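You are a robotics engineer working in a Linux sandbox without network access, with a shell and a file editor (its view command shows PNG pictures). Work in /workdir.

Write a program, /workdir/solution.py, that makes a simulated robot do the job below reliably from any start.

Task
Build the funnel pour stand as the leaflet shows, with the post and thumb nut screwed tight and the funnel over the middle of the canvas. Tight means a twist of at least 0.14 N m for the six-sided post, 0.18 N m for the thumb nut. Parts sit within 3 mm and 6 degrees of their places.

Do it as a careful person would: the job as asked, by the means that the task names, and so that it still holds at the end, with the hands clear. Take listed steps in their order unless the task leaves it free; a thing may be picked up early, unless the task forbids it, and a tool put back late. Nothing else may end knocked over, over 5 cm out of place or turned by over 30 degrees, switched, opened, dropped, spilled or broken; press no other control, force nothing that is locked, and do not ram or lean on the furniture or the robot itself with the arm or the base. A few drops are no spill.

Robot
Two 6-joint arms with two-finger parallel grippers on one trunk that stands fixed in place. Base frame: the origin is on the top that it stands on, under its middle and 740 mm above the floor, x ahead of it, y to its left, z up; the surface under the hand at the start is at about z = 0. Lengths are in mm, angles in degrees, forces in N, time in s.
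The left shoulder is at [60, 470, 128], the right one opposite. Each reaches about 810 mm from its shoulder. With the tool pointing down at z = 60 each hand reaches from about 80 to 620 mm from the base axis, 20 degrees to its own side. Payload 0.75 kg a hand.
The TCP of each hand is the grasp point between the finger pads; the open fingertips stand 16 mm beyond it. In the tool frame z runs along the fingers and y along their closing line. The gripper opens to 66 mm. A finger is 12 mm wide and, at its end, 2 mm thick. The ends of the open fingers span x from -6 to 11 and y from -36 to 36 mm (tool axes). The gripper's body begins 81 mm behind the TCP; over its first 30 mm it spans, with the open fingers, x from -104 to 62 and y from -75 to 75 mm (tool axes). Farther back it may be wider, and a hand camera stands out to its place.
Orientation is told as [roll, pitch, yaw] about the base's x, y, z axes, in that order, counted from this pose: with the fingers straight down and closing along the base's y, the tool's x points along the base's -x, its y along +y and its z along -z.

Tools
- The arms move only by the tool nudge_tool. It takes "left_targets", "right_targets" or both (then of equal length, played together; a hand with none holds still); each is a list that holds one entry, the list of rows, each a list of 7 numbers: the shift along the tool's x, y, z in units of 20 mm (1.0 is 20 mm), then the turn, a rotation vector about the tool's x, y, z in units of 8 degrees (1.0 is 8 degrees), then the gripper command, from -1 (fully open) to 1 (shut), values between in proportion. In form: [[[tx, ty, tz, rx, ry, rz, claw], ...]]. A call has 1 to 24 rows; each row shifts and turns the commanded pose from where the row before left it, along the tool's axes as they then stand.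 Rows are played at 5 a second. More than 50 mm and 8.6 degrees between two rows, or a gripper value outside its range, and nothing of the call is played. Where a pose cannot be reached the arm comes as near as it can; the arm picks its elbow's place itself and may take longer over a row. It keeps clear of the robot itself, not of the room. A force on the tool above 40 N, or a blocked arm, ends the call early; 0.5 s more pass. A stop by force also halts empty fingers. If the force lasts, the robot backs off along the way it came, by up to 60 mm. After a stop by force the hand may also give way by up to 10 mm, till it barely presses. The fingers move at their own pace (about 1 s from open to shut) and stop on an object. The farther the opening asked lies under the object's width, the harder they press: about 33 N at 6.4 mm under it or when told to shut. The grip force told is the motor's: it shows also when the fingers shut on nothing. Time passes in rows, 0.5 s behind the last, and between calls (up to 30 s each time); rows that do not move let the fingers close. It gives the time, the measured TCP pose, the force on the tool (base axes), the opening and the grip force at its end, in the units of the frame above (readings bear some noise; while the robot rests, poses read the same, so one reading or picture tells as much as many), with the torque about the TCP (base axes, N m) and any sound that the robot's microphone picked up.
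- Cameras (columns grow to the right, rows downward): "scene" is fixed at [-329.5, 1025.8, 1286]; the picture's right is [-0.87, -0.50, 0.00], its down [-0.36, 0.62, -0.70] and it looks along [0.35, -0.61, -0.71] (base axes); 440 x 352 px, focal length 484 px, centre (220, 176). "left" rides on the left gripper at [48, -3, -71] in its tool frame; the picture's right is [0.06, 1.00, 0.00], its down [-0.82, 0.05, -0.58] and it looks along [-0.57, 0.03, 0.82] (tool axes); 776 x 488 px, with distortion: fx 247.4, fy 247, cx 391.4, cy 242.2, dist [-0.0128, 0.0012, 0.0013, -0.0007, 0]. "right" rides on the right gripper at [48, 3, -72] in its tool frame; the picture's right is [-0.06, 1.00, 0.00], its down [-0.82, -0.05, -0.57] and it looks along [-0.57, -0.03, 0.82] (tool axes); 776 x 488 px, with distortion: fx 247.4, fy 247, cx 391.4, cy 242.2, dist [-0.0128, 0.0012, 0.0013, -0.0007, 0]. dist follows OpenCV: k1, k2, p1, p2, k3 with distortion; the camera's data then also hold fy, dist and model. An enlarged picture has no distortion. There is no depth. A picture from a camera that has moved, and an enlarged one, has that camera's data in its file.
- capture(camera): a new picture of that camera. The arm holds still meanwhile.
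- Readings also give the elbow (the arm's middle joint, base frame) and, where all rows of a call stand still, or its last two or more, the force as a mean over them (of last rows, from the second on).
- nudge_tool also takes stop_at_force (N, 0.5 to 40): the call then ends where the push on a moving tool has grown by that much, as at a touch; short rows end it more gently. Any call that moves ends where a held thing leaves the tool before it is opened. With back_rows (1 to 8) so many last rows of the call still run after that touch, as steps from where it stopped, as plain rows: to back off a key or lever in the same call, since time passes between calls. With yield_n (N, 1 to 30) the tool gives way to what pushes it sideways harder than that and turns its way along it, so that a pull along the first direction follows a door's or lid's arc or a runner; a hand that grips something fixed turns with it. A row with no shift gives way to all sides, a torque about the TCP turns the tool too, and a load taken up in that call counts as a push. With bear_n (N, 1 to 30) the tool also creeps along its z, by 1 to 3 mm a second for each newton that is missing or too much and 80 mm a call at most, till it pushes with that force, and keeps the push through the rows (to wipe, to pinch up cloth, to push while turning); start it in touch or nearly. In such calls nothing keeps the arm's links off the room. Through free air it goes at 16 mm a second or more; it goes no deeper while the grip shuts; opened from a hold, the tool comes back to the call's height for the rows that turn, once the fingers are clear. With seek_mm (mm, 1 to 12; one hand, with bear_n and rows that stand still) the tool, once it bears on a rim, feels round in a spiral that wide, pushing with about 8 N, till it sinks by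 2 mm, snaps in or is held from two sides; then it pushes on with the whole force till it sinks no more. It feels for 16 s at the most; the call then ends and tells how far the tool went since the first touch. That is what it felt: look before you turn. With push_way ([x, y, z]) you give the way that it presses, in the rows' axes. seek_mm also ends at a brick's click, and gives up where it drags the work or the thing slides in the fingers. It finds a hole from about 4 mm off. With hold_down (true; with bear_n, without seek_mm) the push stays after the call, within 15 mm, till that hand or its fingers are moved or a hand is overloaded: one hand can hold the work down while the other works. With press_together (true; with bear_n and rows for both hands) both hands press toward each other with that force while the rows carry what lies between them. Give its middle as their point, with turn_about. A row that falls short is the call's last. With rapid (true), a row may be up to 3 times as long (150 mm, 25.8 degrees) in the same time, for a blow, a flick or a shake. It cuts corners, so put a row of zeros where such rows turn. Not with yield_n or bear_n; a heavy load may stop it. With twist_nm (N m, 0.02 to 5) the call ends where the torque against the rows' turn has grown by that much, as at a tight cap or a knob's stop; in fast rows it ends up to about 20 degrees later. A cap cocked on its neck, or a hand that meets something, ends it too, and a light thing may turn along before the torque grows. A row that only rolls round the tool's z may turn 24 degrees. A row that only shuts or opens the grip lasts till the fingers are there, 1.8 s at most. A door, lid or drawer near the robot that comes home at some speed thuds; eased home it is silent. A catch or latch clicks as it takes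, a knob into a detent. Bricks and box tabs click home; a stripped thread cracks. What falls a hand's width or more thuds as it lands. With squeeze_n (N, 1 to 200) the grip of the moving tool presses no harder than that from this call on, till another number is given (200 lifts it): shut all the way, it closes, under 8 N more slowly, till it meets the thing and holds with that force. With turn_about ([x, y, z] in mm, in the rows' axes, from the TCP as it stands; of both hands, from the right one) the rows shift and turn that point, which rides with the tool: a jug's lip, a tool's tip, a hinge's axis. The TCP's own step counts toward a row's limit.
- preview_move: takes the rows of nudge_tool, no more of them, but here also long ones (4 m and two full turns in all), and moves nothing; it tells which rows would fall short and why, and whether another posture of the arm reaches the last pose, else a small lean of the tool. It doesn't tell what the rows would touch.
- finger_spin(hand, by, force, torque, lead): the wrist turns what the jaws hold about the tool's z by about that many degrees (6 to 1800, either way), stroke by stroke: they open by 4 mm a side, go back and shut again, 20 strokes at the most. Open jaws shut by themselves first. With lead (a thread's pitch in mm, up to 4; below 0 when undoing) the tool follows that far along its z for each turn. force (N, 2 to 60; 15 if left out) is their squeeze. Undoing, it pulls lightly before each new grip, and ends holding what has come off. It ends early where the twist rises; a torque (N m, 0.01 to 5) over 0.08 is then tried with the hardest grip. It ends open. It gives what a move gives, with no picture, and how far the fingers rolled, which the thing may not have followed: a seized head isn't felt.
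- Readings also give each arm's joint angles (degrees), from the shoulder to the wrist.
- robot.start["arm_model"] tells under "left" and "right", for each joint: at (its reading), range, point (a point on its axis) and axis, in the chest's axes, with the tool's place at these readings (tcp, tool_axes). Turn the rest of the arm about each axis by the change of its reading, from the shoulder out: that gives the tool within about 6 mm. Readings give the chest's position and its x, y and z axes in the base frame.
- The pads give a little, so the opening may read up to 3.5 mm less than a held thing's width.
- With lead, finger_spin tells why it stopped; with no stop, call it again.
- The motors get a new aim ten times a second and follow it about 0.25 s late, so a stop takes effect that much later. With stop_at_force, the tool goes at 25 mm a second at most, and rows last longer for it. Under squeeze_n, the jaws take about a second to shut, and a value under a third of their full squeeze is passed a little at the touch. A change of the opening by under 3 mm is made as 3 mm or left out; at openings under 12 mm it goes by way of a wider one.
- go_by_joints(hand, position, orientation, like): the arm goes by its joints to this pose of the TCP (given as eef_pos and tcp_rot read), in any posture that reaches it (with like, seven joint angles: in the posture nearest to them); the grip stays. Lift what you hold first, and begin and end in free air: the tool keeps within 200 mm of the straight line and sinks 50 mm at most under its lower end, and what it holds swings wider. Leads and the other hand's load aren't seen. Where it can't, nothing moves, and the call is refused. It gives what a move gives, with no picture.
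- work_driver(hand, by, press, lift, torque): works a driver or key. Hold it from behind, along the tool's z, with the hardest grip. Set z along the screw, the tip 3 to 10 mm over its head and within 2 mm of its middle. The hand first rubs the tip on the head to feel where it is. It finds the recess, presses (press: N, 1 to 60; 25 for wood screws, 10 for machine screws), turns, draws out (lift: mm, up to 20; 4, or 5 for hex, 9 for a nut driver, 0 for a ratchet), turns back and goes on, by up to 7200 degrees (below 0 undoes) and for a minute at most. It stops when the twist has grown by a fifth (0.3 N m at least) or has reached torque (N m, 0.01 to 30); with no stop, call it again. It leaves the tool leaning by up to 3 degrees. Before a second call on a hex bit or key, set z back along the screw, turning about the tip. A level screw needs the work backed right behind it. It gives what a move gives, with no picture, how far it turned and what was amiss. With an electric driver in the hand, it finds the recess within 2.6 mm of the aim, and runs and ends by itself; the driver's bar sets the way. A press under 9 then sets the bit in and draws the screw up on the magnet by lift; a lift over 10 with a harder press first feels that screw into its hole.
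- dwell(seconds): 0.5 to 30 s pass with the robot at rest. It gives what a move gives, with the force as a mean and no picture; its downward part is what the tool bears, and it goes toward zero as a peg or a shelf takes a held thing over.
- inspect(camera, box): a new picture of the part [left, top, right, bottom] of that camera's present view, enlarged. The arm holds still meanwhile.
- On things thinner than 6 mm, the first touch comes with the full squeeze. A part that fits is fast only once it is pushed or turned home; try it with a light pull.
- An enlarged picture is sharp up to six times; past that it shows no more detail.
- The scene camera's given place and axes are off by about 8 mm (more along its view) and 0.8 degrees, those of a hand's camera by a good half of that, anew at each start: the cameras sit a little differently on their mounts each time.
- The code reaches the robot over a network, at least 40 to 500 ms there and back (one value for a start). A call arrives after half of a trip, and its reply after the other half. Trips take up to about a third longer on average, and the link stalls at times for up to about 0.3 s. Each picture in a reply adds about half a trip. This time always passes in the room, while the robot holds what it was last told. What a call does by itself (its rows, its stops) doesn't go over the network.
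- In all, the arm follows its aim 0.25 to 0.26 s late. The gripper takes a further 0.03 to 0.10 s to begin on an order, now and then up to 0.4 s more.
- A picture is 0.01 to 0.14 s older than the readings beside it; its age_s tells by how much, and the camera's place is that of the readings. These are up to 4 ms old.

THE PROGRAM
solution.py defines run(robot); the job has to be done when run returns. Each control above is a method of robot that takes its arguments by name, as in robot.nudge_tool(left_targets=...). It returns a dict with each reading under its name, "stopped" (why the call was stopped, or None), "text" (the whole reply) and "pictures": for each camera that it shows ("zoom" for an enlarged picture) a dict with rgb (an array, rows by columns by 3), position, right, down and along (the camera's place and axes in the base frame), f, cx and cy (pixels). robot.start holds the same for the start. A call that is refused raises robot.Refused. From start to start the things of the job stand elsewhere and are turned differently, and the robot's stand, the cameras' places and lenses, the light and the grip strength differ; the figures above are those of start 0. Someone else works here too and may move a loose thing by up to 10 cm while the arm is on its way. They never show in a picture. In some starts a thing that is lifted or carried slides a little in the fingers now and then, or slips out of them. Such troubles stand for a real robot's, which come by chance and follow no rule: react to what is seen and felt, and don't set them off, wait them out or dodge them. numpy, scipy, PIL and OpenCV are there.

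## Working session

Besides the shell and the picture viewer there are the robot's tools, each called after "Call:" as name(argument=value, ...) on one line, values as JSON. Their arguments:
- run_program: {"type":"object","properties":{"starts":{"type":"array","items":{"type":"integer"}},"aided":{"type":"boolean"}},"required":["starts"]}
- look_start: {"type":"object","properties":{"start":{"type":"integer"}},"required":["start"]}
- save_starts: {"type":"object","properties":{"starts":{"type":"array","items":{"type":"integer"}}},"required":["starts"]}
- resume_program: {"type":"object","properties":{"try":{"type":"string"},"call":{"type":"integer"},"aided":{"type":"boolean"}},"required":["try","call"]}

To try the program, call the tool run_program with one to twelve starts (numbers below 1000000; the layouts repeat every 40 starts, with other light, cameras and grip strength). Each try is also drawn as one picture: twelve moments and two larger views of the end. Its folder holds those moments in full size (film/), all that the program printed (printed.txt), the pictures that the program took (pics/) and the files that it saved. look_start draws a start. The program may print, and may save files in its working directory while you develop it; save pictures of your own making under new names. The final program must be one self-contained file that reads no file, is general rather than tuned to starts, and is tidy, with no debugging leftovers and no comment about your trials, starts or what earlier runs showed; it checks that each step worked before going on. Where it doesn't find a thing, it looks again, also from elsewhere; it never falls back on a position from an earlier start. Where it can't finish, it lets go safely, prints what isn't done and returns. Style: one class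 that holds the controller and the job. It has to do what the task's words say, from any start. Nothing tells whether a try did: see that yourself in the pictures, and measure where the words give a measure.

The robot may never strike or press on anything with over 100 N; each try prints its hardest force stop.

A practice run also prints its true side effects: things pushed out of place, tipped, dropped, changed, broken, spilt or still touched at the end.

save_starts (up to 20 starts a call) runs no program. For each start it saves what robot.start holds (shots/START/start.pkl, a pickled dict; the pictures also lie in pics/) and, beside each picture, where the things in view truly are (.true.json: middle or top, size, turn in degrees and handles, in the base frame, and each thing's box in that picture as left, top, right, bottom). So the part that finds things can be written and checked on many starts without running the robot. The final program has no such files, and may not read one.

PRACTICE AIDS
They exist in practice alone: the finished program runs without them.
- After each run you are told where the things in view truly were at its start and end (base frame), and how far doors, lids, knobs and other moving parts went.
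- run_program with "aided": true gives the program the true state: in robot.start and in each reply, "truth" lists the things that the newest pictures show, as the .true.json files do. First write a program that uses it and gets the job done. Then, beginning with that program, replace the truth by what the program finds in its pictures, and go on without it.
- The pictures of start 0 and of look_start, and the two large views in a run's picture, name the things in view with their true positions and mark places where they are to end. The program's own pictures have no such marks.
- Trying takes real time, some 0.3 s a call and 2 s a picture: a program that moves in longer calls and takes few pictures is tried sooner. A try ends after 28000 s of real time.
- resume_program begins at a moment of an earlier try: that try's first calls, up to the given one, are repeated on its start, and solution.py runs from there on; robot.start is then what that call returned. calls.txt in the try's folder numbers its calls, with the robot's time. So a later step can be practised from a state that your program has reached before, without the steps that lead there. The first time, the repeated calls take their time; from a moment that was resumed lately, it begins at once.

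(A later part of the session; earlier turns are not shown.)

```bash
cd /workdir && wc -l src/*.py dev/*.py && cat src/a_geometry.py
```

```text
   214 src/a_geometry.py
   109 src/b_shapes.py
    98 src/c_parts.py
   165 src/d_vision.py
   122 src/e_find.py
   255 src/f_plan.py
    88 src/m_control.py
    35 dev/M.py
    40 dev/S.py
     9 dev/build.py
    30 dev/kin.py
    48 dev/lib0.py
     2 dev/mk.py
    11 dev/mont.py
    14 dev/p1.py
    27 dev/p10.py
    14 dev/p11.py
    19 dev/p12.py
    24 dev/p2.py
    15 dev/p3.py
    31 dev/p4.py
    14 dev/p5.py
    11 dev/p6.py
    30 dev/p7.py
    16 dev/p8.py
    18 dev/p9.py
    56 dev/pc.py
     8 dev/pics.py
    12 dev/t1.py
     7 dev/t10.py
    30 dev/t11.py
    17 dev/t12.py
    14 dev/t13.py
    17 dev/t14.py
     5 dev/t15.py
    13 dev/t16.py
    16 dev/t17.py
    11 dev/t18.py
     6 dev/t19.py
    75 dev/t2.py
    14 dev/t3.py
   114 dev/t4.py
    26 dev/t5.py
    15 dev/t6.py
    16 dev/t7.py
     8 dev/t8.py
    13 dev/t9.py
    32 dev/tail.py
    10 dev/truth.py
    12 dev/u1.py
    12 dev/u2.py
    48 dev/u3.py
    18 dev/u4.py
    19 dev/u5.py
    29 dev/u6.py
     8 dev/u7.py
    42 dev/u8.py
    87 dev/vis.py
  2269 total
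"""Builds the funnel pour stand with two arms, guided by the hand cameras.

Lengths are in mm, angles in degrees, forces in N. A pose is a 4 x 4 matrix.
"""
from functools import cache
from types import SimpleNamespace as Record

import cv2
import numpy as np
from scipy import ndimage
from scipy.spatial import ConvexHull, cKDTree
from scipy.spatial.transform import Rotation

X, Y, Z = np.eye(3)
STAR = np.r_[np.eye(3), -np.eye(3)]
RAD = np.pi / 180


# ---------------------------------------------------------------- rigid motions

def length(v):
    return np.linalg.norm(v, axis=-1)


def unit(v):
    v = np.asarray(v, float)
    return v / np.maximum(length(v), 1e-12)[..., None]


def dot(a, b):
    return np.einsum("...i,...i->...", a, b)


def angle(a, b):
    return np.arccos(np.clip(dot(unit(a), unit(b)), -1, 1)) / RAD


def wrap(degrees, period=360):
    return (degrees + period / 2) % period - period / 2


def heading(v):
    return np.arctan2(v[..., 1], v[..., 0]) / RAD


def ramp(value, low, high):
    return np.clip((value - low) / (high - low), 0, 1)


def frame(axes=np.eye(3), origin=(0, 0, 0)):
    axes, origin = np.asarray(axes, float), np.asarray(origin, float)
    pose = np.zeros(np.broadcast_shapes(axes.shape[:-2], origin.shape[:-1]) + (4, 4))
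    pose[..., :3, :3], pose[..., :3, 3], pose[..., 3, 3] = axes, origin, 1
    return pose


def shift(by):
    return frame(origin=by)


def turn(axis, degrees):
    """The rotation about an axis through the origin; one for each angle given."""
    cross = np.cross(np.eye(3), unit(axis))
    a = np.asarray(degrees, float)[..., None, None] * RAD
    return frame(np.eye(3) + np.sin(a) * cross + (1 - np.cos(a)) * cross @ cross)


def turn_about(point, axis, degrees):
    return shift(point) @ turn(axis, degrees) @ shift(-np.asarray(point))


def swing(a, b):
    """The least rotation that takes direction a to direction b."""
    return turn(np.cross(a, b), angle(a, b))


def motion(twist):
    """The pose given by a shift and a rotation vector."""
    return shift(twist[:3]) @ turn(twist[3:], length(twist[3:]))


def twist_of(pose):
    return np.r_[pose[:3, 3], Rotation.from_matrix(pose[:3, :3]).as_rotvec(degrees=True)]


def inverse(pose):
    axes = np.swapaxes(pose[..., :3, :3], -1, -2)
    return frame(axes, -(axes @ pose[..., :3, 3:])[..., 0])


def apply(pose, points):
    return np.asarray(points, float) @ pose[:3, :3].T + pose[:3, 3]


def between(a, b, share):
    """The pose that lies the given share of the way from a to b."""
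    return a @ motion(twist_of(inverse(a) @ b) * share)


def twists(pose):
    """Columns: what unit shifts along, and turns about, the pose's axes are in the base frame."""
    axes, origin = pose[:3, :3], pose[:3, 3]
    return np.block([[axes, np.cross(origin, axes.T).T * RAD], [np.zeros((3, 3)), axes * RAD]])


def steps(low, high, size):
    return np.arange(low, high + size / 2, size)


def grid(*axes):
    return np.stack(np.meshgrid(*axes, indexing="ij"), -1)


# ---------------------------------------------------------------- arms

DOWN = turn(Y, 180)
JOINTS = [0, 1, 3, 4, 5, 6]
ERROR_SPREAD = np.repeat([2.5, 2.5, 5, 0.3, 1.5, 0.5], 3) + 7 * (np.arange(18) == 14)


def read_pose(reply, hand):
    axes = Rotation.from_euler("xyz", reply[hand + "_tcp_rot"], degrees=True).as_matrix()
    return frame(axes, reply[hand + "_eef_pos"]) @ DOWN


def camera_pose(picture):
    axes = np.array([picture["right"], picture["down"], picture["along"]]).T
    return frame(Rotation.from_matrix(axes).as_matrix(), picture["position"])


def camera_lens(picture):
    return Record(size=np.array(picture["rgb"].shape[1::-1]), centre=np.array([picture["cx"], picture["cy"]]),
                  focus=np.array([picture["f"], picture.get("fy", picture["f"])]), dist=picture.get("dist", np.zeros(5)))


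def make_arm(start, hand):
    """An arm's measures, its errors (none known yet) and its state."""
    model, picture = start["arm_model"][hand], start["pictures"][hand]
    _, shoulder, elbow, _, wrist, _ = np.array(model["point"])[JOINTS]
    tcp, upper = np.array(model["tcp"]), elbow - shoulder
    sense = np.array([1, 1, 1, 1, 1, 1] if model["axis"][0][2] > 0 else [-1, 1, 1, -1, 1, -1])
    arm = Record(
        hand=hand, side=np.sign(shoulder[1]), shoulder=shoulder + start["chest position"],
        links=length(np.array([upper, wrist - elbow, tcp - wrist])),
        crank=np.arctan2(length(upper[:2]), upper[2]) / RAD - model["at"][1],
        limits=np.sort(np.array(model["range"])[JOINTS] * sense[:, None]),
        told_mount=inverse(read_pose(start, hand)) @ camera_pose(picture), lens=camera_lens(picture),
        tint=np.zeros(3), play=np.zeros(6), claw=-1.0, held=None, grip=np.eye(4))
    set_errors(arm, np.zeros(18))
    return arm


def set_errors(arm, errors):
    """Six joint offsets, the twist of the arm's foot and the twist of its camera on the mount."""
    arm.errors, arm.offsets = errors, errors[:6]
    arm.base = shift(arm.shoulder) @ motion(errors[6:12]) @ shift(-arm.shoulder)
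    arm.mount = arm.told_mount @ motion(errors[12:])


def link_poses(arm, q):
    """The frames of the six joints and of the tool, for the angles q."""
    q = np.moveaxis(np.asarray(q, float), -1, 0)
    waist = shift(arm.shoulder) @ turn(Z, q[0])
    upper = waist @ turn(Y, q[1] + arm.crank)
    fore = upper @ shift(arm.links[0] * Z) @ turn(Y, q[2] - arm.crank)
    roll = fore @ shift(arm.links[1] * Z) @ turn(Z, q[3])
    wrist = roll @ turn(Y, q[4])
    flange = wrist @ turn(Z, q[5])
    return waist, upper, fore, roll, wrist, flange, flange @ shift(arm.links[2] * Z)


def told_tool(arm, q):
    return link_poses(arm, q)[-1]


def told_joints(arm, pose):
    """The joint angles at which the tool reads the given pose or poses."""
    upper, fore, hand = arm.links
    wrist = pose[..., :3, 3] - hand * pose[..., :3, 2] - arm.shoulder
    span = length(wrist)
    bend = np.arccos(np.clip((span ** 2 - upper ** 2 - fore ** 2) / (2 * upper * fore), -1, 1))
    lean = (np.arctan2(length(wrist[..., :2]), wrist[..., 2])
            - np.arctan2(fore * np.sin(bend), upper + fore * np.cos(bend)))
    rest = turn(Y, -(lean + bend) / RAD) @ turn(Z, -heading(wrist)) @ pose
    return np.stack([heading(wrist), lean / RAD - arm.crank, bend / RAD + arm.crank, heading(rest[..., :3, 2]),
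                     angle(rest[..., :3, 2], Z), heading(rest[..., 2, :3] * [-1, 1, 1])], -1)


def true_tool(arm, q):
    return arm.base @ told_tool(arm, q + arm.offsets)


def joints_for(arm, pose):
    """The joint readings at which the tool truly stands at the given pose or poses."""
    return told_joints(arm, inverse(arm.base) @ pose) - arm.offsets


def joint_slack(arm, q):
    """How far each joint's aim leads it for the arm's weight, and at most for its friction."""
    load = length(link_poses(arm, q)[3][..., :2, 3] - arm.shoulder[:2])[..., None] / 480
    return (load * [0, -1.1, 0, 0, 0, 0] + [0, 0, -0.45, 0, 0, 0],
            load * [0, 0.75, 0, 0, 0, 0] + [0.12, 0, 0.26, 0.1, 0.18, 0.15])


def leeway(arm, q):
    """Degrees left before a joint's limit, the stretched elbow or the straight wrist."""
    bend = np.minimum(q[..., 2], q[..., 2] + arm.offsets[2]) - arm.crank
    ends = np.minimum(q - arm.limits[:, 0], arm.limits[:, 1] - q).min(-1)
    return np.minimum(ends, np.minimum(bend - 15, q[..., 4] - 10))


def tool_pose(point, yaw=0, lean=0, toward=0):
    """The tool turned by yaw from its home, then leant so that its tips point toward a heading."""
    return shift(point) @ turn(turn(Z, toward)[:3, 1], -lean) @ turn(Z, yaw) @ DOWN
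```

```bash
cd /workdir && cat src/b_shapes.py src/c_parts.py
```

```text
# ---------------------------------------------------------------- shapes

def solid(corners, faces):
    """A closed triangle mesh with its creases, ready for outlines and lines of sight."""
    corners, faces = np.asarray(corners, float), np.asarray(faces)
    a, b, c = corners[faces.T]
    normals = np.cross(b - a, c - a)
    real = length(normals) > 1e-9
    faces, normals = faces[real], unit(normals[real])
    sharing = {}
    for number, face in enumerate(faces):
        for k in range(3):
            sharing.setdefault(tuple(sorted((face[k], face[k - 1]))), []).append(number)
    ends, sides = (np.array(x) for x in zip(*sharing.items()))
    fold = angle(*normals[sides.T])
    middle = (corners.min(0) + corners.max(0)) / 2
    return Record(corners=corners, faces=faces, normals=normals, a=a[real], ab=(b - a)[real], ac=(c - a)[real],
                  ends=corners[ends[fold > 0.3]], sides=sides[fold > 0.3], sharp=fold[fold > 0.3] > 35,
                  middle=middle, radius=length(corners - middle).max())


def lathe(profile, sides=36, phase=0):
    """The solid swept about z by a profile of (radius, height), listed from the bottom outward and up."""
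    around = turn(Z, phase + np.arange(sides) * 360 / sides)[:, :3, 0]
    corners, rings = [], []
    for radius, height in profile:
        rings.append(len(corners) + np.arange(sides) * (radius > 0))
        corners += list(radius * around + height * Z) if radius else [height * Z]
    faces = []
    for low, high in zip(rings, rings[1:] + rings[:int(profile[0][0] > 0)]):
        faces += list(zip(low, np.roll(low, -1), np.roll(high, -1))) + list(zip(low, np.roll(high, -1), high))
    return solid(corners, faces)


def rod(radius, low, high, sides=36, phase=0):
    return lathe([(0, low), (radius, low), (radius, high), (0, high)], sides, phase)


def tube(inner, outer, low, high):
    return lathe([(inner, low), (outer, low), (outer, high), (inner, high)])


def hull(points):
    points = np.asarray(points, float)
    skin = ConvexHull(points)
    a, b, c = points[skin.simplices.T]
    outward = dot(np.cross(b - a, c - a), skin.equations[:, :3]) > 0
    return solid(points, np.where(outward[:, None], skin.simplices, skin.simplices[:, ::-1]))


def block(x, y, z):
    return hull(grid(x, y, z).reshape(-1, 3))


def moved(shape, pose):
    return solid(apply(pose, shape.corners), shape.faces)


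def joined(*shapes):
    firsts = np.cumsum([0] + [len(s.corners) for s in shapes])
    return solid(np.vstack([s.corners for s in shapes]), np.vstack([s.faces + n for s, n in zip(shapes, firsts)]))


def hides(shape, eye, points):
    """Which points lie behind the shape, seen from the eye; all in the shape's frame."""
    rays, hidden = points - eye, np.zeros(len(points), bool)
    near = length(np.cross(unit(rays), shape.middle - eye)) < shape.radius
    if near.any():
        front = dot(shape.normals, eye - shape.a) > 0
        origin, ab, ac, rays = eye - shape.a[front], shape.ab[front], shape.ac[front], rays[near]
        plane = np.cross(ac, ab)
        with np.errstate(all="ignore"):
            scale = 1 / (rays @ plane.T)
            u, v = rays @ np.cross(ac, origin).T * scale, rays @ np.cross(origin, ab).T * scale
            share = -dot(origin, plane) * scale
            hidden[near] = ((np.minimum(u, v) > -1e-6) & (u + v < 1 + 1e-6) & (share > 0)
                            & ((1 - share) * length(rays)[:, None] > 0.3)).any(1)
    return hidden


def visible_edges(shape, eye, spacing):
    """Points on the edges in sight, the way across each edge, and whether it is on the silhouette."""
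    front = (dot(shape.normals, eye - shape.a) > 0)[shape.sides]
    limb = front[:, 0] != front[:, 1]
    used = np.flatnonzero(limb | front[:, 0] & shape.sharp)
    first, last = shape.ends[used, 0], shape.ends[used, 1]
    run = np.r_[0, np.cumsum(length(last - first))]
    at = np.arange(spacing / 2, run[-1], spacing)
    edge = np.searchsorted(run, at) - 1
    along = unit(last - first)[edge]
    points = first[edge] + along * (at - run[edge])[:, None]
    across = unit(np.cross(along, points - eye))
    across *= np.where(dot(across, shape.normals[shape.sides[used[edge]]].sum(1)) < 0, -1, 1)[:, None]
    limb = limb[used[edge]]
    seen = ~hides(shape, eye, points + 0.05 * across * limb[:, None])
    points, across, limb = points[seen], across[seen], limb[seen]
    return points, across, limb & ~hides(shape, eye, eye + 9 * (points + 0.7 * across - eye))


def skin_points(shape, spacing=4):
    """Points that cover the shape's surface about that far apart."""
    points = []
    for a, ab, ac in zip(shape.a, shape.ab, shape.ac):
        u, v = grid(*(np.linspace(0, 1, 2 + int(length(side) / spacing * 1.5)) for side in (ab, ac))).reshape(-1, 2).T
        points.append((a + u[:, None] * ab + v[:, None] * ac)[u + v < 1.001])
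    points = np.vstack(points)
    return points[np.unique(np.round(points / spacing), axis=0, return_index=True)[1]]


# ---------------------------------------------------------------- the things of the job
# A colour class maps red, blue and light (see log_colour) to a fit from 0 to 1.

WOOD = np.array([0.09, -0.19, 5.25])
COLOURS = {
    "slate": lambda red, blue, light: ramp(blue - red, -0.2, 0.15),
    "grey": lambda red, blue, light: ramp(blue - red, -0.22, -0.08) * ramp(blue - red, 0.17, 0.1) * ramp(light, 4.2, 4.5),
    "white": lambda red, blue, light: ramp(blue - red, -0.22, -0.08) * ramp(blue - red, 0.19, 0.07) * ramp(light, 4.3, 4.8),
    "steel": lambda red, blue, light: ramp(blue - red, -0.28, -0.12) * ramp(blue - red, 0.6, 0.4),
    "black": lambda red, blue, light: ramp(light, 4.55, 4.15) * ramp(abs(blue - red), 0.5, 0.3),
    "blue": lambda red, blue, light: ramp(blue - red, 0.35, 0.75),
    "yellow": lambda red, blue, light: ramp(red - blue * 2.5, 0.9, 1.7) * ramp(red + blue * 0.6, 0.05, -0.1),
    "red": lambda red, blue, light: ramp(red, 0.3, 0.65),
    "cloth": lambda red, blue, light: np.maximum(ramp(red, 0.25, 0.4), ramp(blue, -0.35, -0.5)),
}
FINGER = hull([(x, y, z) for z, xs, ys in ((16.5, (-3, 8), (0, 2.5)), (-44, (-27, 29), (3, 26)), (-81, (-22, 27), (5, 26)))
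               for x in xs for y in ys])
FINGERS = [(side, hull(FINGER.corners * [1, side, 1])) for side in (1, -1)]
FLOOR = 8
PINS = np.array([(-60, 11, FLOOR), (60, 11, FLOOR), (-60, -61, FLOOR), (60, -61, FLOOR)], float)
STUD = np.array([0, 80, FLOOR], float)
MIDDLE = PINS.mean(0)
CANVAS_TILT = 12.5
TRAY = lathe([(0, 0), (155.6, 0), (155.6, 15), (151.3, 15), (151.3, FLOOR), (0, FLOOR)], 4, 45)
PEGS = joined(*(moved(lathe([(0, 0), (4, 0), (4, 10.3), (2.3, 12), (0, 12)], 16), shift(pin)) for pin in PINS),
              moved(lathe([(0, 0), (3.7, 0), (3.7, 13.2), (3, 14), (0, 14)], 16), shift(STUD)))


def make_kind(shape, colour=None, tilts=(0,), period=360, spins=(0,), levels=(1, 6)):
    """A kind of thing: its shape and colour, and the tilts, turns and heights at which it may rest."""
    skin = skin_points(shape, np.clip(shape.radius / 40, 3, 7))
    rests = [[turn(Z, yaw) @ turn(Y, tilt) @ turn(Z, spin) for yaw in yaws for spin in spins] for tilt in tilts
             for yaws in (np.arange(0, 360, 10).reshape(4, -1) if tilt % 180 else [np.arange(0, period, 10)])]
    rests = [np.array([shift((level - apply(pose, shape.corners)[:, 2].min()) * Z - apply(pose, skin.mean(0)) * [1, 1, 0])
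                       @ pose for pose in poses for level in levels]) for poses in rests]
    return Record(shape=shape, colour=COLOURS.get(colour), skin=skin, rests=rests)


KINDS = {
    "board": make_kind(block((-125, 125), (-110, 110), (0, 6)), "slate", period=10, levels=[0]),
    "tray": make_kind(TRAY, "grey", period=90, levels=[0]),
    "pegs": make_kind(PEGS),
    "pan": make_kind(joined(TRAY, PEGS), "grey"),
    "leaflet foot": make_kind(block((-93, -40), (-210, 210), (0, 8)), "white", period=10, levels=[0]),
    "leaflet": make_kind(hull([(x, y, z) for x, z in ((-93, 0), (93, 0), (0, 265)) for y in (-210, 210)]), "white"),
    "cover": make_kind(block((-110, 110), (-110, 110), (0, 35))),
    "holder": make_kind(tube(20.3, 29, 0, 56)),
    "block": make_kind(block((-50, 50), (-20, 20), (0, 35))),
    "peg": make_kind(rod(4, 0, 14, 12)),
    "riser": make_kind(lathe([(0, 14), (4.3, 14), (4.3, 0), (14, 0), (14, 4.5), (12.35, 4.5), (11.55, 30), (0, 30)]),
                       "white", (0, 21, 94, 180), 10),
    "canvas": make_kind(block((-75, 75), (-50, 50), (0, 16)), "white", period=180, levels=(4, 41)),
    "post": make_kind(joined(rod(12, 0, 68, 6), lathe([(0, 68), (5, 68), (5, 137), (3.7, 137), (3.7, 151), (0, 151)], 20)),
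                      "steel", (0, 90), 60, levels=[6]),
    "sleeve": make_kind(tube(5.3, 10, 0, 50), "black", (0, 72, 90), 10),
    "ring arm": make_kind(joined(tube(5.3, 12, 0, 20), moved(tube(20, 28, 0, 8), shift(105 * X)),
                                 block((10, 79), (-7, 7), (0, 8)), block((10, 71), (-4, 4), (8, 17))), "blue", (0, 180)),
    "nut": make_kind(joined(tube(4.2, 15, 5, 15), tube(4.2, 8.5, 0, 5)), "yellow", (0, 35, 90, 180), 10),
    "funnel": make_kind(lathe([(4, 0), (6, 0), (6, 18), (19.2, 40.5), (19.2, 50), (28, 50), (28, 74), (25, 74), (25, 53),
                               (17, 53), (17, 41), (4, 18)]), "red", (0, 68, 180), 10, levels=(1, 6, 12)),
    "divider": make_kind(joined(block((-23.4, 23.4), (-1.5, 1.5), (0, 21)), block((-1.5, 1.5), (-23.4, 23.4), (0, 21)),
                                lathe([(0, 21), (4, 21), (4, 29), (7, 29), (7, 43), (0, 43)], 24)),
                         "yellow", (0, 16, 115), 90, (0, 45)),
}


def make_thing(name, pose):
    return Record(name=name, pose=pose, **vars(KINDS[name]))


def middle_of(thing):
    return apply(thing.pose, thing.shape.middle)


def make_grip(width, squeeze, heights, depths, mouth, period=0, spins=steps(0, 345, 15)):
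    """How a part is taken: across that width, at one of the heights on its axis, so far toward the fingertips.

    It has to be lowered by mouth onto its seat, and looks the same after a turn by period (0 if it is round).
    """
    choices = grid(heights, depths, spins, steps(-90, 90, 7.5)).reshape(-1, 4)
    height, depth, spin, tilt = choices.T
    grasps = shift(height[:, None] * Z) @ turn(Z, spin) @ turn(Y, tilt) @ DOWN @ shift(-depth[:, None] * Z)
    costs = abs(height - heights[0]) / 10 + abs(depth - depths[0]) / 4 + (tilt / 40) ** 2
    return Record(width=width, squeeze=squeeze, grasps=grasps, costs=costs, mouth=mouth, period=period,
                  plain=shift(heights[0] * Z) @ DOWN @ shift(-depths[0] * Z))


GRIPS = {
    "riser": make_grip(24.5, 20, [17], [7, 10, 12], 12),
    "post": make_grip(21, 200, [62], [13], 9, spins=steps(0, 300, 60)),
    "sleeve": make_grip(20, 20, [32, 22], [4, 9, 12], 83),
    "ring arm": make_grip(24, 200, [12], [9], 33, 360),
    "nut": make_grip(28.5, 200, [10], [9, 12], 5),
    "funnel": make_grip(55.5, 20, [62], [6, 10], 25),
    "divider": make_grip(14, 200, [36], [8], 21, 90),
}
```

```bash
cd /workdir && cat src/d_vision.py src/e_find.py
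```

```text
# ---------------------------------------------------------------- pictures

def viewpoint(arm, q, gap, lens=None):
    view = Record(arm=arm, q=q, gap=gap, **vars(lens or arm.lens))
    place_view(view)
    return view


def make_view(picture, arm, reading):
    """A hand camera's picture, with the joint angles and the opening it was taken at."""
    told = camera_pose(picture) @ inverse(arm.told_mount)
    told[:3, 3] = reading[arm.hand + "_eef_pos"]
    view = viewpoint(arm, told_joints(arm, told), reading[arm.hand + "_finger_gap"], camera_lens(picture))
    view.rgb = cv2.GaussianBlur(picture["rgb"], (0, 0), 0.7)
    return view


def place_view(view):
    view.tool = true_tool(view.arm, view.q)
    view.pose = view.tool @ view.arm.mount
    view.eye = view.pose[:3, 3]


def project(view, points):
    points = apply(inverse(view.pose), points)
    x, y = np.moveaxis(np.clip(points[..., :2] / np.maximum(points[..., 2:], 1e-3), -3, 3), -1, 0)
    k1, k2, p1, p2, k3 = view.dist
    r2 = x * x + y * y
    gain = 1 + r2 * (k1 + r2 * (k2 + r2 * k3))
    return np.stack([x * gain + 2 * p1 * x * y + p2 * (r2 + 2 * x * x),
                     y * gain + 2 * p2 * x * y + p1 * (r2 + 2 * y * y)], -1) * view.focus + view.centre


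def pixel_slopes(view, points):
    """How each point's pixel moves as the point moves: N x 2 x 3."""
    return np.stack([project(view, points + 0.01 * axis) - project(view, points) for axis in (X, Y, Z)], -1) / 0.01


def sample(view, pixels):
    """The picture's colours at these pixels."""
    places = np.resize(pixels.astype(np.float32), (pixels.size // 2048 + 1, 1024, 2))
    found = cv2.remap(view.rgb, places, None, cv2.INTER_LINEAR, borderMode=cv2.BORDER_REPLICATE)
    return found.reshape(-1, 3)[:pixels.size // 2].reshape(*pixels.shape[:-1], 3).astype(np.float32)


def finger_things(tool, gap):
    return [Record(shape=shape, pose=tool @ shift(side * gap / 2 * Y)) for side, shape in FINGERS]


def in_sight(view, points, blockers=()):
    """Which points are in the picture and hidden neither by the fingers nor by the blockers."""
    pixels = project(view, points)
    seen = (pixels > 3).all(-1) & (pixels < view.size - 4).all(-1)
    for thing in [*finger_things(view.tool, view.gap), *blockers]:
        into = inverse(thing.pose)
        seen[seen] = ~hides(thing.shape, apply(into, view.eye), apply(into, points[seen]))
    return seen


def log_colour(rgb):
    """Red and blue against green, and brightness, all as logarithms."""
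    red, green, blue = np.moveaxis(np.log(rgb + 8), -1, 0)
    return np.stack([red - green, blue - green, np.maximum(np.maximum(red, green), blue)], -1)


def likeness(view, rgb, colour):
    """How well colours from this view fit a colour class, from 0 to 1."""
    return colour(*np.moveaxis(log_colour(rgb) - view.arm.tint, -1, 0))


def find_tint(views):
    """A camera's colour cast, taken from the wood of the table."""
    spots = grid(steps(80, 500, 10), steps(-450, 450, 10), [0]).reshape(-1, 3)
    seen = np.vstack([log_colour(sample(view, project(view, spots[in_sight(view, spots)]))) for view in views])
    seen = seen[(seen[:, 0] < 0.3) & (seen[:, 1] > -0.5)]
    warmth = seen[:, 0] - seen[:, 1]
    return np.median(seen[abs(warmth - np.percentile(warmth, 80)) < 0.05], axis=0) - WOOD


def outline(view, thing, blockers=(), spacing=3):
    """The thing's edges in a view: their pixels, their outward normals, and how these move with the thing."""
    shape, eye = thing.shape, apply(inverse(thing.pose), view.eye)
    points, across, limb = visible_edges(shape, eye, spacing * length(eye - shape.middle) / view.focus[0])
    points, across = apply(thing.pose, points), across @ thing.pose[:3, :3].T
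    seen = in_sight(view, points, [b for b in blockers if b is not thing])
    points, across, limb = points[seen], across[seen], limb[seen]
    slopes = pixel_slopes(view, points)
    normals = unit(dot(slopes, np.cross(across, points - view.eye)[:, None]))[:, ::-1] * [1, -1]
    normals *= np.sign(dot(normals, dot(slopes, across[:, None])))[:, None]
    pull = np.einsum("ni,nij->nj", normals, slopes)
    return Record(pixels=project(view, points), normals=normals, limb=limb, points=points,
                  wrench=np.c_[pull, np.cross(points, pull)])


def edge_offsets(view, line, reach, colour=None):
    """How far outward of each outline point the picture's edge lies, and how clear that edge is.

    With a colour, the edge is where that colour ends; without, it is the nearest strong change.
    """
    if not len(line.pixels):
        return np.zeros(0), np.zeros(0)
    pitch = max(0.5, reach / 10)
    offsets = steps(-reach - 2 * pitch, reach + 2 * pitch, pitch)
    across = line.pixels[:, None] + offsets[:, None] * line.normals[:, None]
    along = line.normals[:, None, ::-1] * [1, -1]
    profile = sum(sample(view, across + k * along) for k in (-1, 0, 1)) / 3
    if colour:
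        profile = likeness(view, profile, colour)
        strength = np.maximum(profile[:, :-2] - profile[:, 2:], 0) * line.limb[:, None] / 0.25
    else:
        strength = length(profile[:, :-2] - profile[:, 2:]) / (8 + 0.05 * profile[:, 1:-1].mean(-1))
    before, here, after = strength[:, :-2], strength[:, 1:-1], strength[:, 2:]
    peaks = np.sqrt(here) * (here >= before) * (here > after) * np.exp(-0.6 * (offsets[2:-2] / reach) ** 2)
    best = np.arange(len(peaks)), peaks.argmax(1)
    bow = np.minimum(before[best] - 2 * here[best] + after[best], -1e-9)
    found = offsets[2:-2][best[1]] + np.clip(0.5 * (before[best] - after[best]) / bow, -1, 1) * pitch
    return found, np.clip(here[best], 0, 1) ** 2 * (peaks[best] > 0)


def robust_step(rows, values, weights, scale, drift, spread):
    """One least-squares step that discounts outliers, and its covariance.

    The unknowns have drifted so far from what was expected of them, within that spread.
    """
    step = np.zeros(rows.shape[1])
    for slack in (4, 2, 1, 1):
        trust = weights / scale ** 2 / (1 + ((values - rows @ step) / (2 * slack * scale)) ** 2) ** 2
        covariance = np.linalg.inv(rows.T @ (rows * trust[:, None]) + np.diag(spread ** -2.0))
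        step = covariance @ (rows.T @ (trust * values) - drift / spread ** 2)
    return step, covariance


def error_twists(view):
    """Columns: how each of its arm's 18 errors moves the view's camera."""
    arm = view.arm
    links = link_poses(arm, view.q + arm.offsets)
    joints = [twists(arm.base @ link)[:, axis] for link, axis in zip(links, (5, 4, 4, 5, 4, 5))]
    return np.c_[np.transpose(joints), twists(shift(arm.shoulder)), twists(view.pose)]


def calibrate(arms, marks, views, reaches):
    """Fits the arms' errors, and the places of things that lie flat, to those things' outlines."""
    spread = np.r_[np.tile(ERROR_SPREAD, len(arms)), np.tile([50, 50, 10], len(marks))]
    first = 18 * len(arms)
    for reach in reaches:
        rows, values, weights = [], [], []
        for view in views:
            slot, slopes = 18 * [arm.hand for arm in arms].index(view.arm.hand), error_twists(view)
            for k, mark in enumerate(marks):
                line = outline(view, mark, spacing=6)
                offsets, clear = edge_offsets(view, line, reach, mark.colour if reach > 2 else None)
                row = np.zeros((len(offsets), len(spread)))
                row[:, slot:slot + 18] = -line.wrench @ slopes
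                row[:, first + 3 * k:first + 3 * k + 3] = line.wrench @ twists(mark.pose)[:, [0, 1, 5]]
                rows.append(row), values.append(offsets), weights.append(0.1 * clear)
        drift = np.concatenate([arm.errors for arm in arms] + [np.zeros(3 * len(marks))])
        step, _ = robust_step(np.vstack(rows), np.concatenate(values), np.concatenate(weights), reach / 5, drift, spread)
        for arm, change in zip(arms, step[:first].reshape(-1, 18)):
            set_errors(arm, arm.errors + change)
        for mark, (x, y, yaw) in zip(marks, step[first:].reshape(-1, 3)):
            mark.pose = mark.pose @ shift((x, y, 0)) @ turn(Z, yaw)
        for view in views:
            place_view(view)


# ---------------------------------------------------------------- finding things

def votes_for(colour, points, views, blockers=()):
    """How well each point shows a colour, on average over the views that see it; 0.3 where none does."""
    flat = points.reshape(-1, 3)
    total, count = np.full(len(flat), 0.15), np.full(len(flat), 0.5)
    for view in views:
        seen = in_sight(view, flat, blockers)
        total[seen] += likeness(view, sample(view, project(view, flat[seen])), colour)
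        count += seen
    return (total / count).reshape(points.shape[:-1])


def likely_spots(name, views, blockers, area, count):
    """The places in an area (x and y ranges) where the thing's colour stands out at its size."""
    kind = KINDS[name]
    cell, radius = np.clip(kind.shape.radius / 6, 4, 15), kind.shape.radius
    tops = [apply(pose, kind.shape.corners)[:, 2].max() for pose in kind.rests[0]]
    spots = grid(*(steps(low - radius, high + radius, cell) for low, high in area), np.linspace(9, 0.8 * max(tops), 4))
    plan = votes_for(kind.colour, spots, views, blockers).max(-1) ** 2
    score = ndimage.gaussian_filter(plan, 0.4 * radius / cell) - 0.7 * ndimage.gaussian_filter(plan, 1.2 * radius / cell)
    spots = spots[:, :, 0] * [1, 1, 0]
    inside = (abs(spots[..., :2] - np.mean(area, 1)) <= np.ptp(area, 1) / 2 + cell / 2).all(-1)
    score = np.where(inside, score, 0)
    peaks = (score == ndimage.maximum_filter(score, 1 + 2 * int(0.6 * radius / cell))) & (score > 0.02)
    return spots[peaks][np.argsort(-score[peaks])[:count]]


def likely_poses(name, views, blockers, spot):
    """For each way that the thing can rest, its best pose near the spot, with a score; the best first."""
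    kind = KINDS[name]
    cell, radius = max(2.5, kind.shape.radius / 18), kind.shape.radius
    outer = hull(kind.shape.corners)
    halo = skin_points(outer, 2 * cell)
    halo += 2.5 * cell * unit(halo - outer.middle)
    skin, halo = (p[np.random.default_rng(0).permutation(len(p))[:150]] for p in (kind.skin, halo))
    probes, signs = np.vstack([skin, halo]), np.r_[np.full(len(skin), 1 / len(skin)), np.full(len(halo), -0.6 / len(halo))]
    cells = [np.round((poses[:, None, :3, :3] @ probes[..., None])[..., 0] / cell + poses[:, None, :3, 3] / cell).astype(int)
             for poses in kind.rests]
    wide, slack = max(abs(c[..., :2]).max() for c in cells), int(0.45 * radius / cell) + 2
    side = np.arange(-wide - slack, wide + slack + 1)
    volume = votes_for(kind.colour, spot + cell * grid(side, side, np.arange(max(c[..., 2].max() for c in cells) + 1)),
                       views, blockers)
    moves = grid(*[np.arange(-slack, slack + 1)] * 2, [0]).reshape(-1, 3)
    strides, found = np.array(volume.strides) // volume.itemsize, []
    for poses, places in zip(kind.rests, cells):
        index = np.maximum(places + [wide + slack, wide + slack, 0], 0) @ strides
        scores = np.array([volume.ravel()[index + move @ strides] @ signs for move in moves])
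        move, pose = np.unravel_index(scores.argmax(), scores.shape)
        found.append((scores.max(), shift(spot + cell * moves[move]) @ poses[pose]))
    return sorted(found, key=lambda pair: -pair[0])


def edge_match(thing, view, blockers, reach, colour=None):
    """The thing's outline in a view, how far off the edges lie (mm), how clear they are, and a pixel's size."""
    line = outline(view, thing, blockers)
    pixel = length(view.eye - middle_of(thing)) / view.focus[0]
    offsets, clear = edge_offsets(view, line, max(reach / pixel, 1.5), colour)
    line.wrench *= pixel
    return line, offsets * pixel, clear, pixel


def fit(thing, views, blockers, spread, reach=4, axes=np.eye(3)):
    """Moves the thing onto its outline in the views: first by colour, then by any edge.

    The spread tells how unsure its place and turn are, along and about the axes; the reach how far to search.
    """
    drift, spread = np.zeros(6), np.asarray(spread, float)
    coarse = [(size, thing.colour) for size in (25, 15, 10, 7, 5, 4, 3, 2) if size <= reach]
    for size, colour in coarse + [(2, None), (1.3, None), (0.8, None), (0.6, None)]:
        centre, rows, values, weights = frame(axes, middle_of(thing)), [], [], []
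        for view in views:
            line, offsets, clear, pixel = edge_match(thing, view, blockers, size, colour)
            noise = max(size / 4, 0.4 * pixel)
            rows.append(line.wrench @ twists(centre) / noise), values.append(offsets / noise), weights.append(0.15 * clear)
        step, _ = robust_step(np.vstack(rows), np.concatenate(values), np.concatenate(weights), 1, drift, spread)
        thing.pose = centre @ motion(step) @ inverse(centre) @ thing.pose
        drift += step
    return drift


def support(thing, views, blockers):
    """What share of the thing's edges the views show, and how well its colour fills just its silhouette."""
    edges, fills = [np.zeros(10)], [np.zeros(10)]
    for view in views:
        line, offsets, clear, pixel = edge_match(thing, view, blockers, 1)
        edges.append(np.sqrt(clear) * np.exp(-(offsets / max(0.6, 0.8 * pixel)) ** 2))
        if thing.colour:
            across = max(1.2 / pixel, 1.5) * line.normals[line.limb]
            inner, outer = (likeness(view, sample(view, line.pixels[line.limb] + way * across), thing.colour) for way in (-1, 1))
            fills.append(inner - outer)
    return np.concatenate(edges).mean(), np.concatenate(fills).mean()


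def best_views(views, point, blockers, count=6):
    views = [view for view in views if in_sight(view, point + 12 * STAR, blockers).sum() > 1]
    return sorted(views, key=lambda view: length(view.eye - point) / view.focus[0])[:count]


def find(name, views, blockers, spots, poses=()):
    """The best match for a thing near the spots or at the poses, its support as thing.score; None if there is none."""
    guesses = sorted((guess for spot in spots for guess in likely_poses(name, views, blockers, spot)), key=lambda g: -g[0])
    poses = [*poses, *(pose for score, pose in guesses[:8] if score > max(0.15, 0.7 * guesses[0][0]))]
    things = []
    for thing in [make_thing(name, pose) for pose in poses]:
        near = best_views(views, middle_of(thing), blockers)
        if near:
            fit(thing, near, blockers, (8, 8, 4, 8, 8, 15), max(5, thing.shape.radius / 10))
            thing.score = support(thing, near, blockers)
            things.append(thing)
    return max(things, key=lambda thing: 2 * thing.score[0] + thing.score[1], default=None)


def find_cloths(views, things):
    """Points that fill the cloths on the table, as far as the views let them be told from empty space."""
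    spots = grid(steps(100, 620, 12), steps(-720, 720, 12), steps(6, 102, 12))
    filled = np.logical_and.accumulate(votes_for(COLOURS["cloth"], spots, views) > 0.65, axis=2)
    patches, count = ndimage.label(ndimage.binary_opening(filled[..., 0], np.ones((2, 2))))
    wide = np.isin(patches, np.flatnonzero(np.bincount(patches.ravel()) > 50)) & (patches > 0)
    return spots[filled & wide[..., None]]
```

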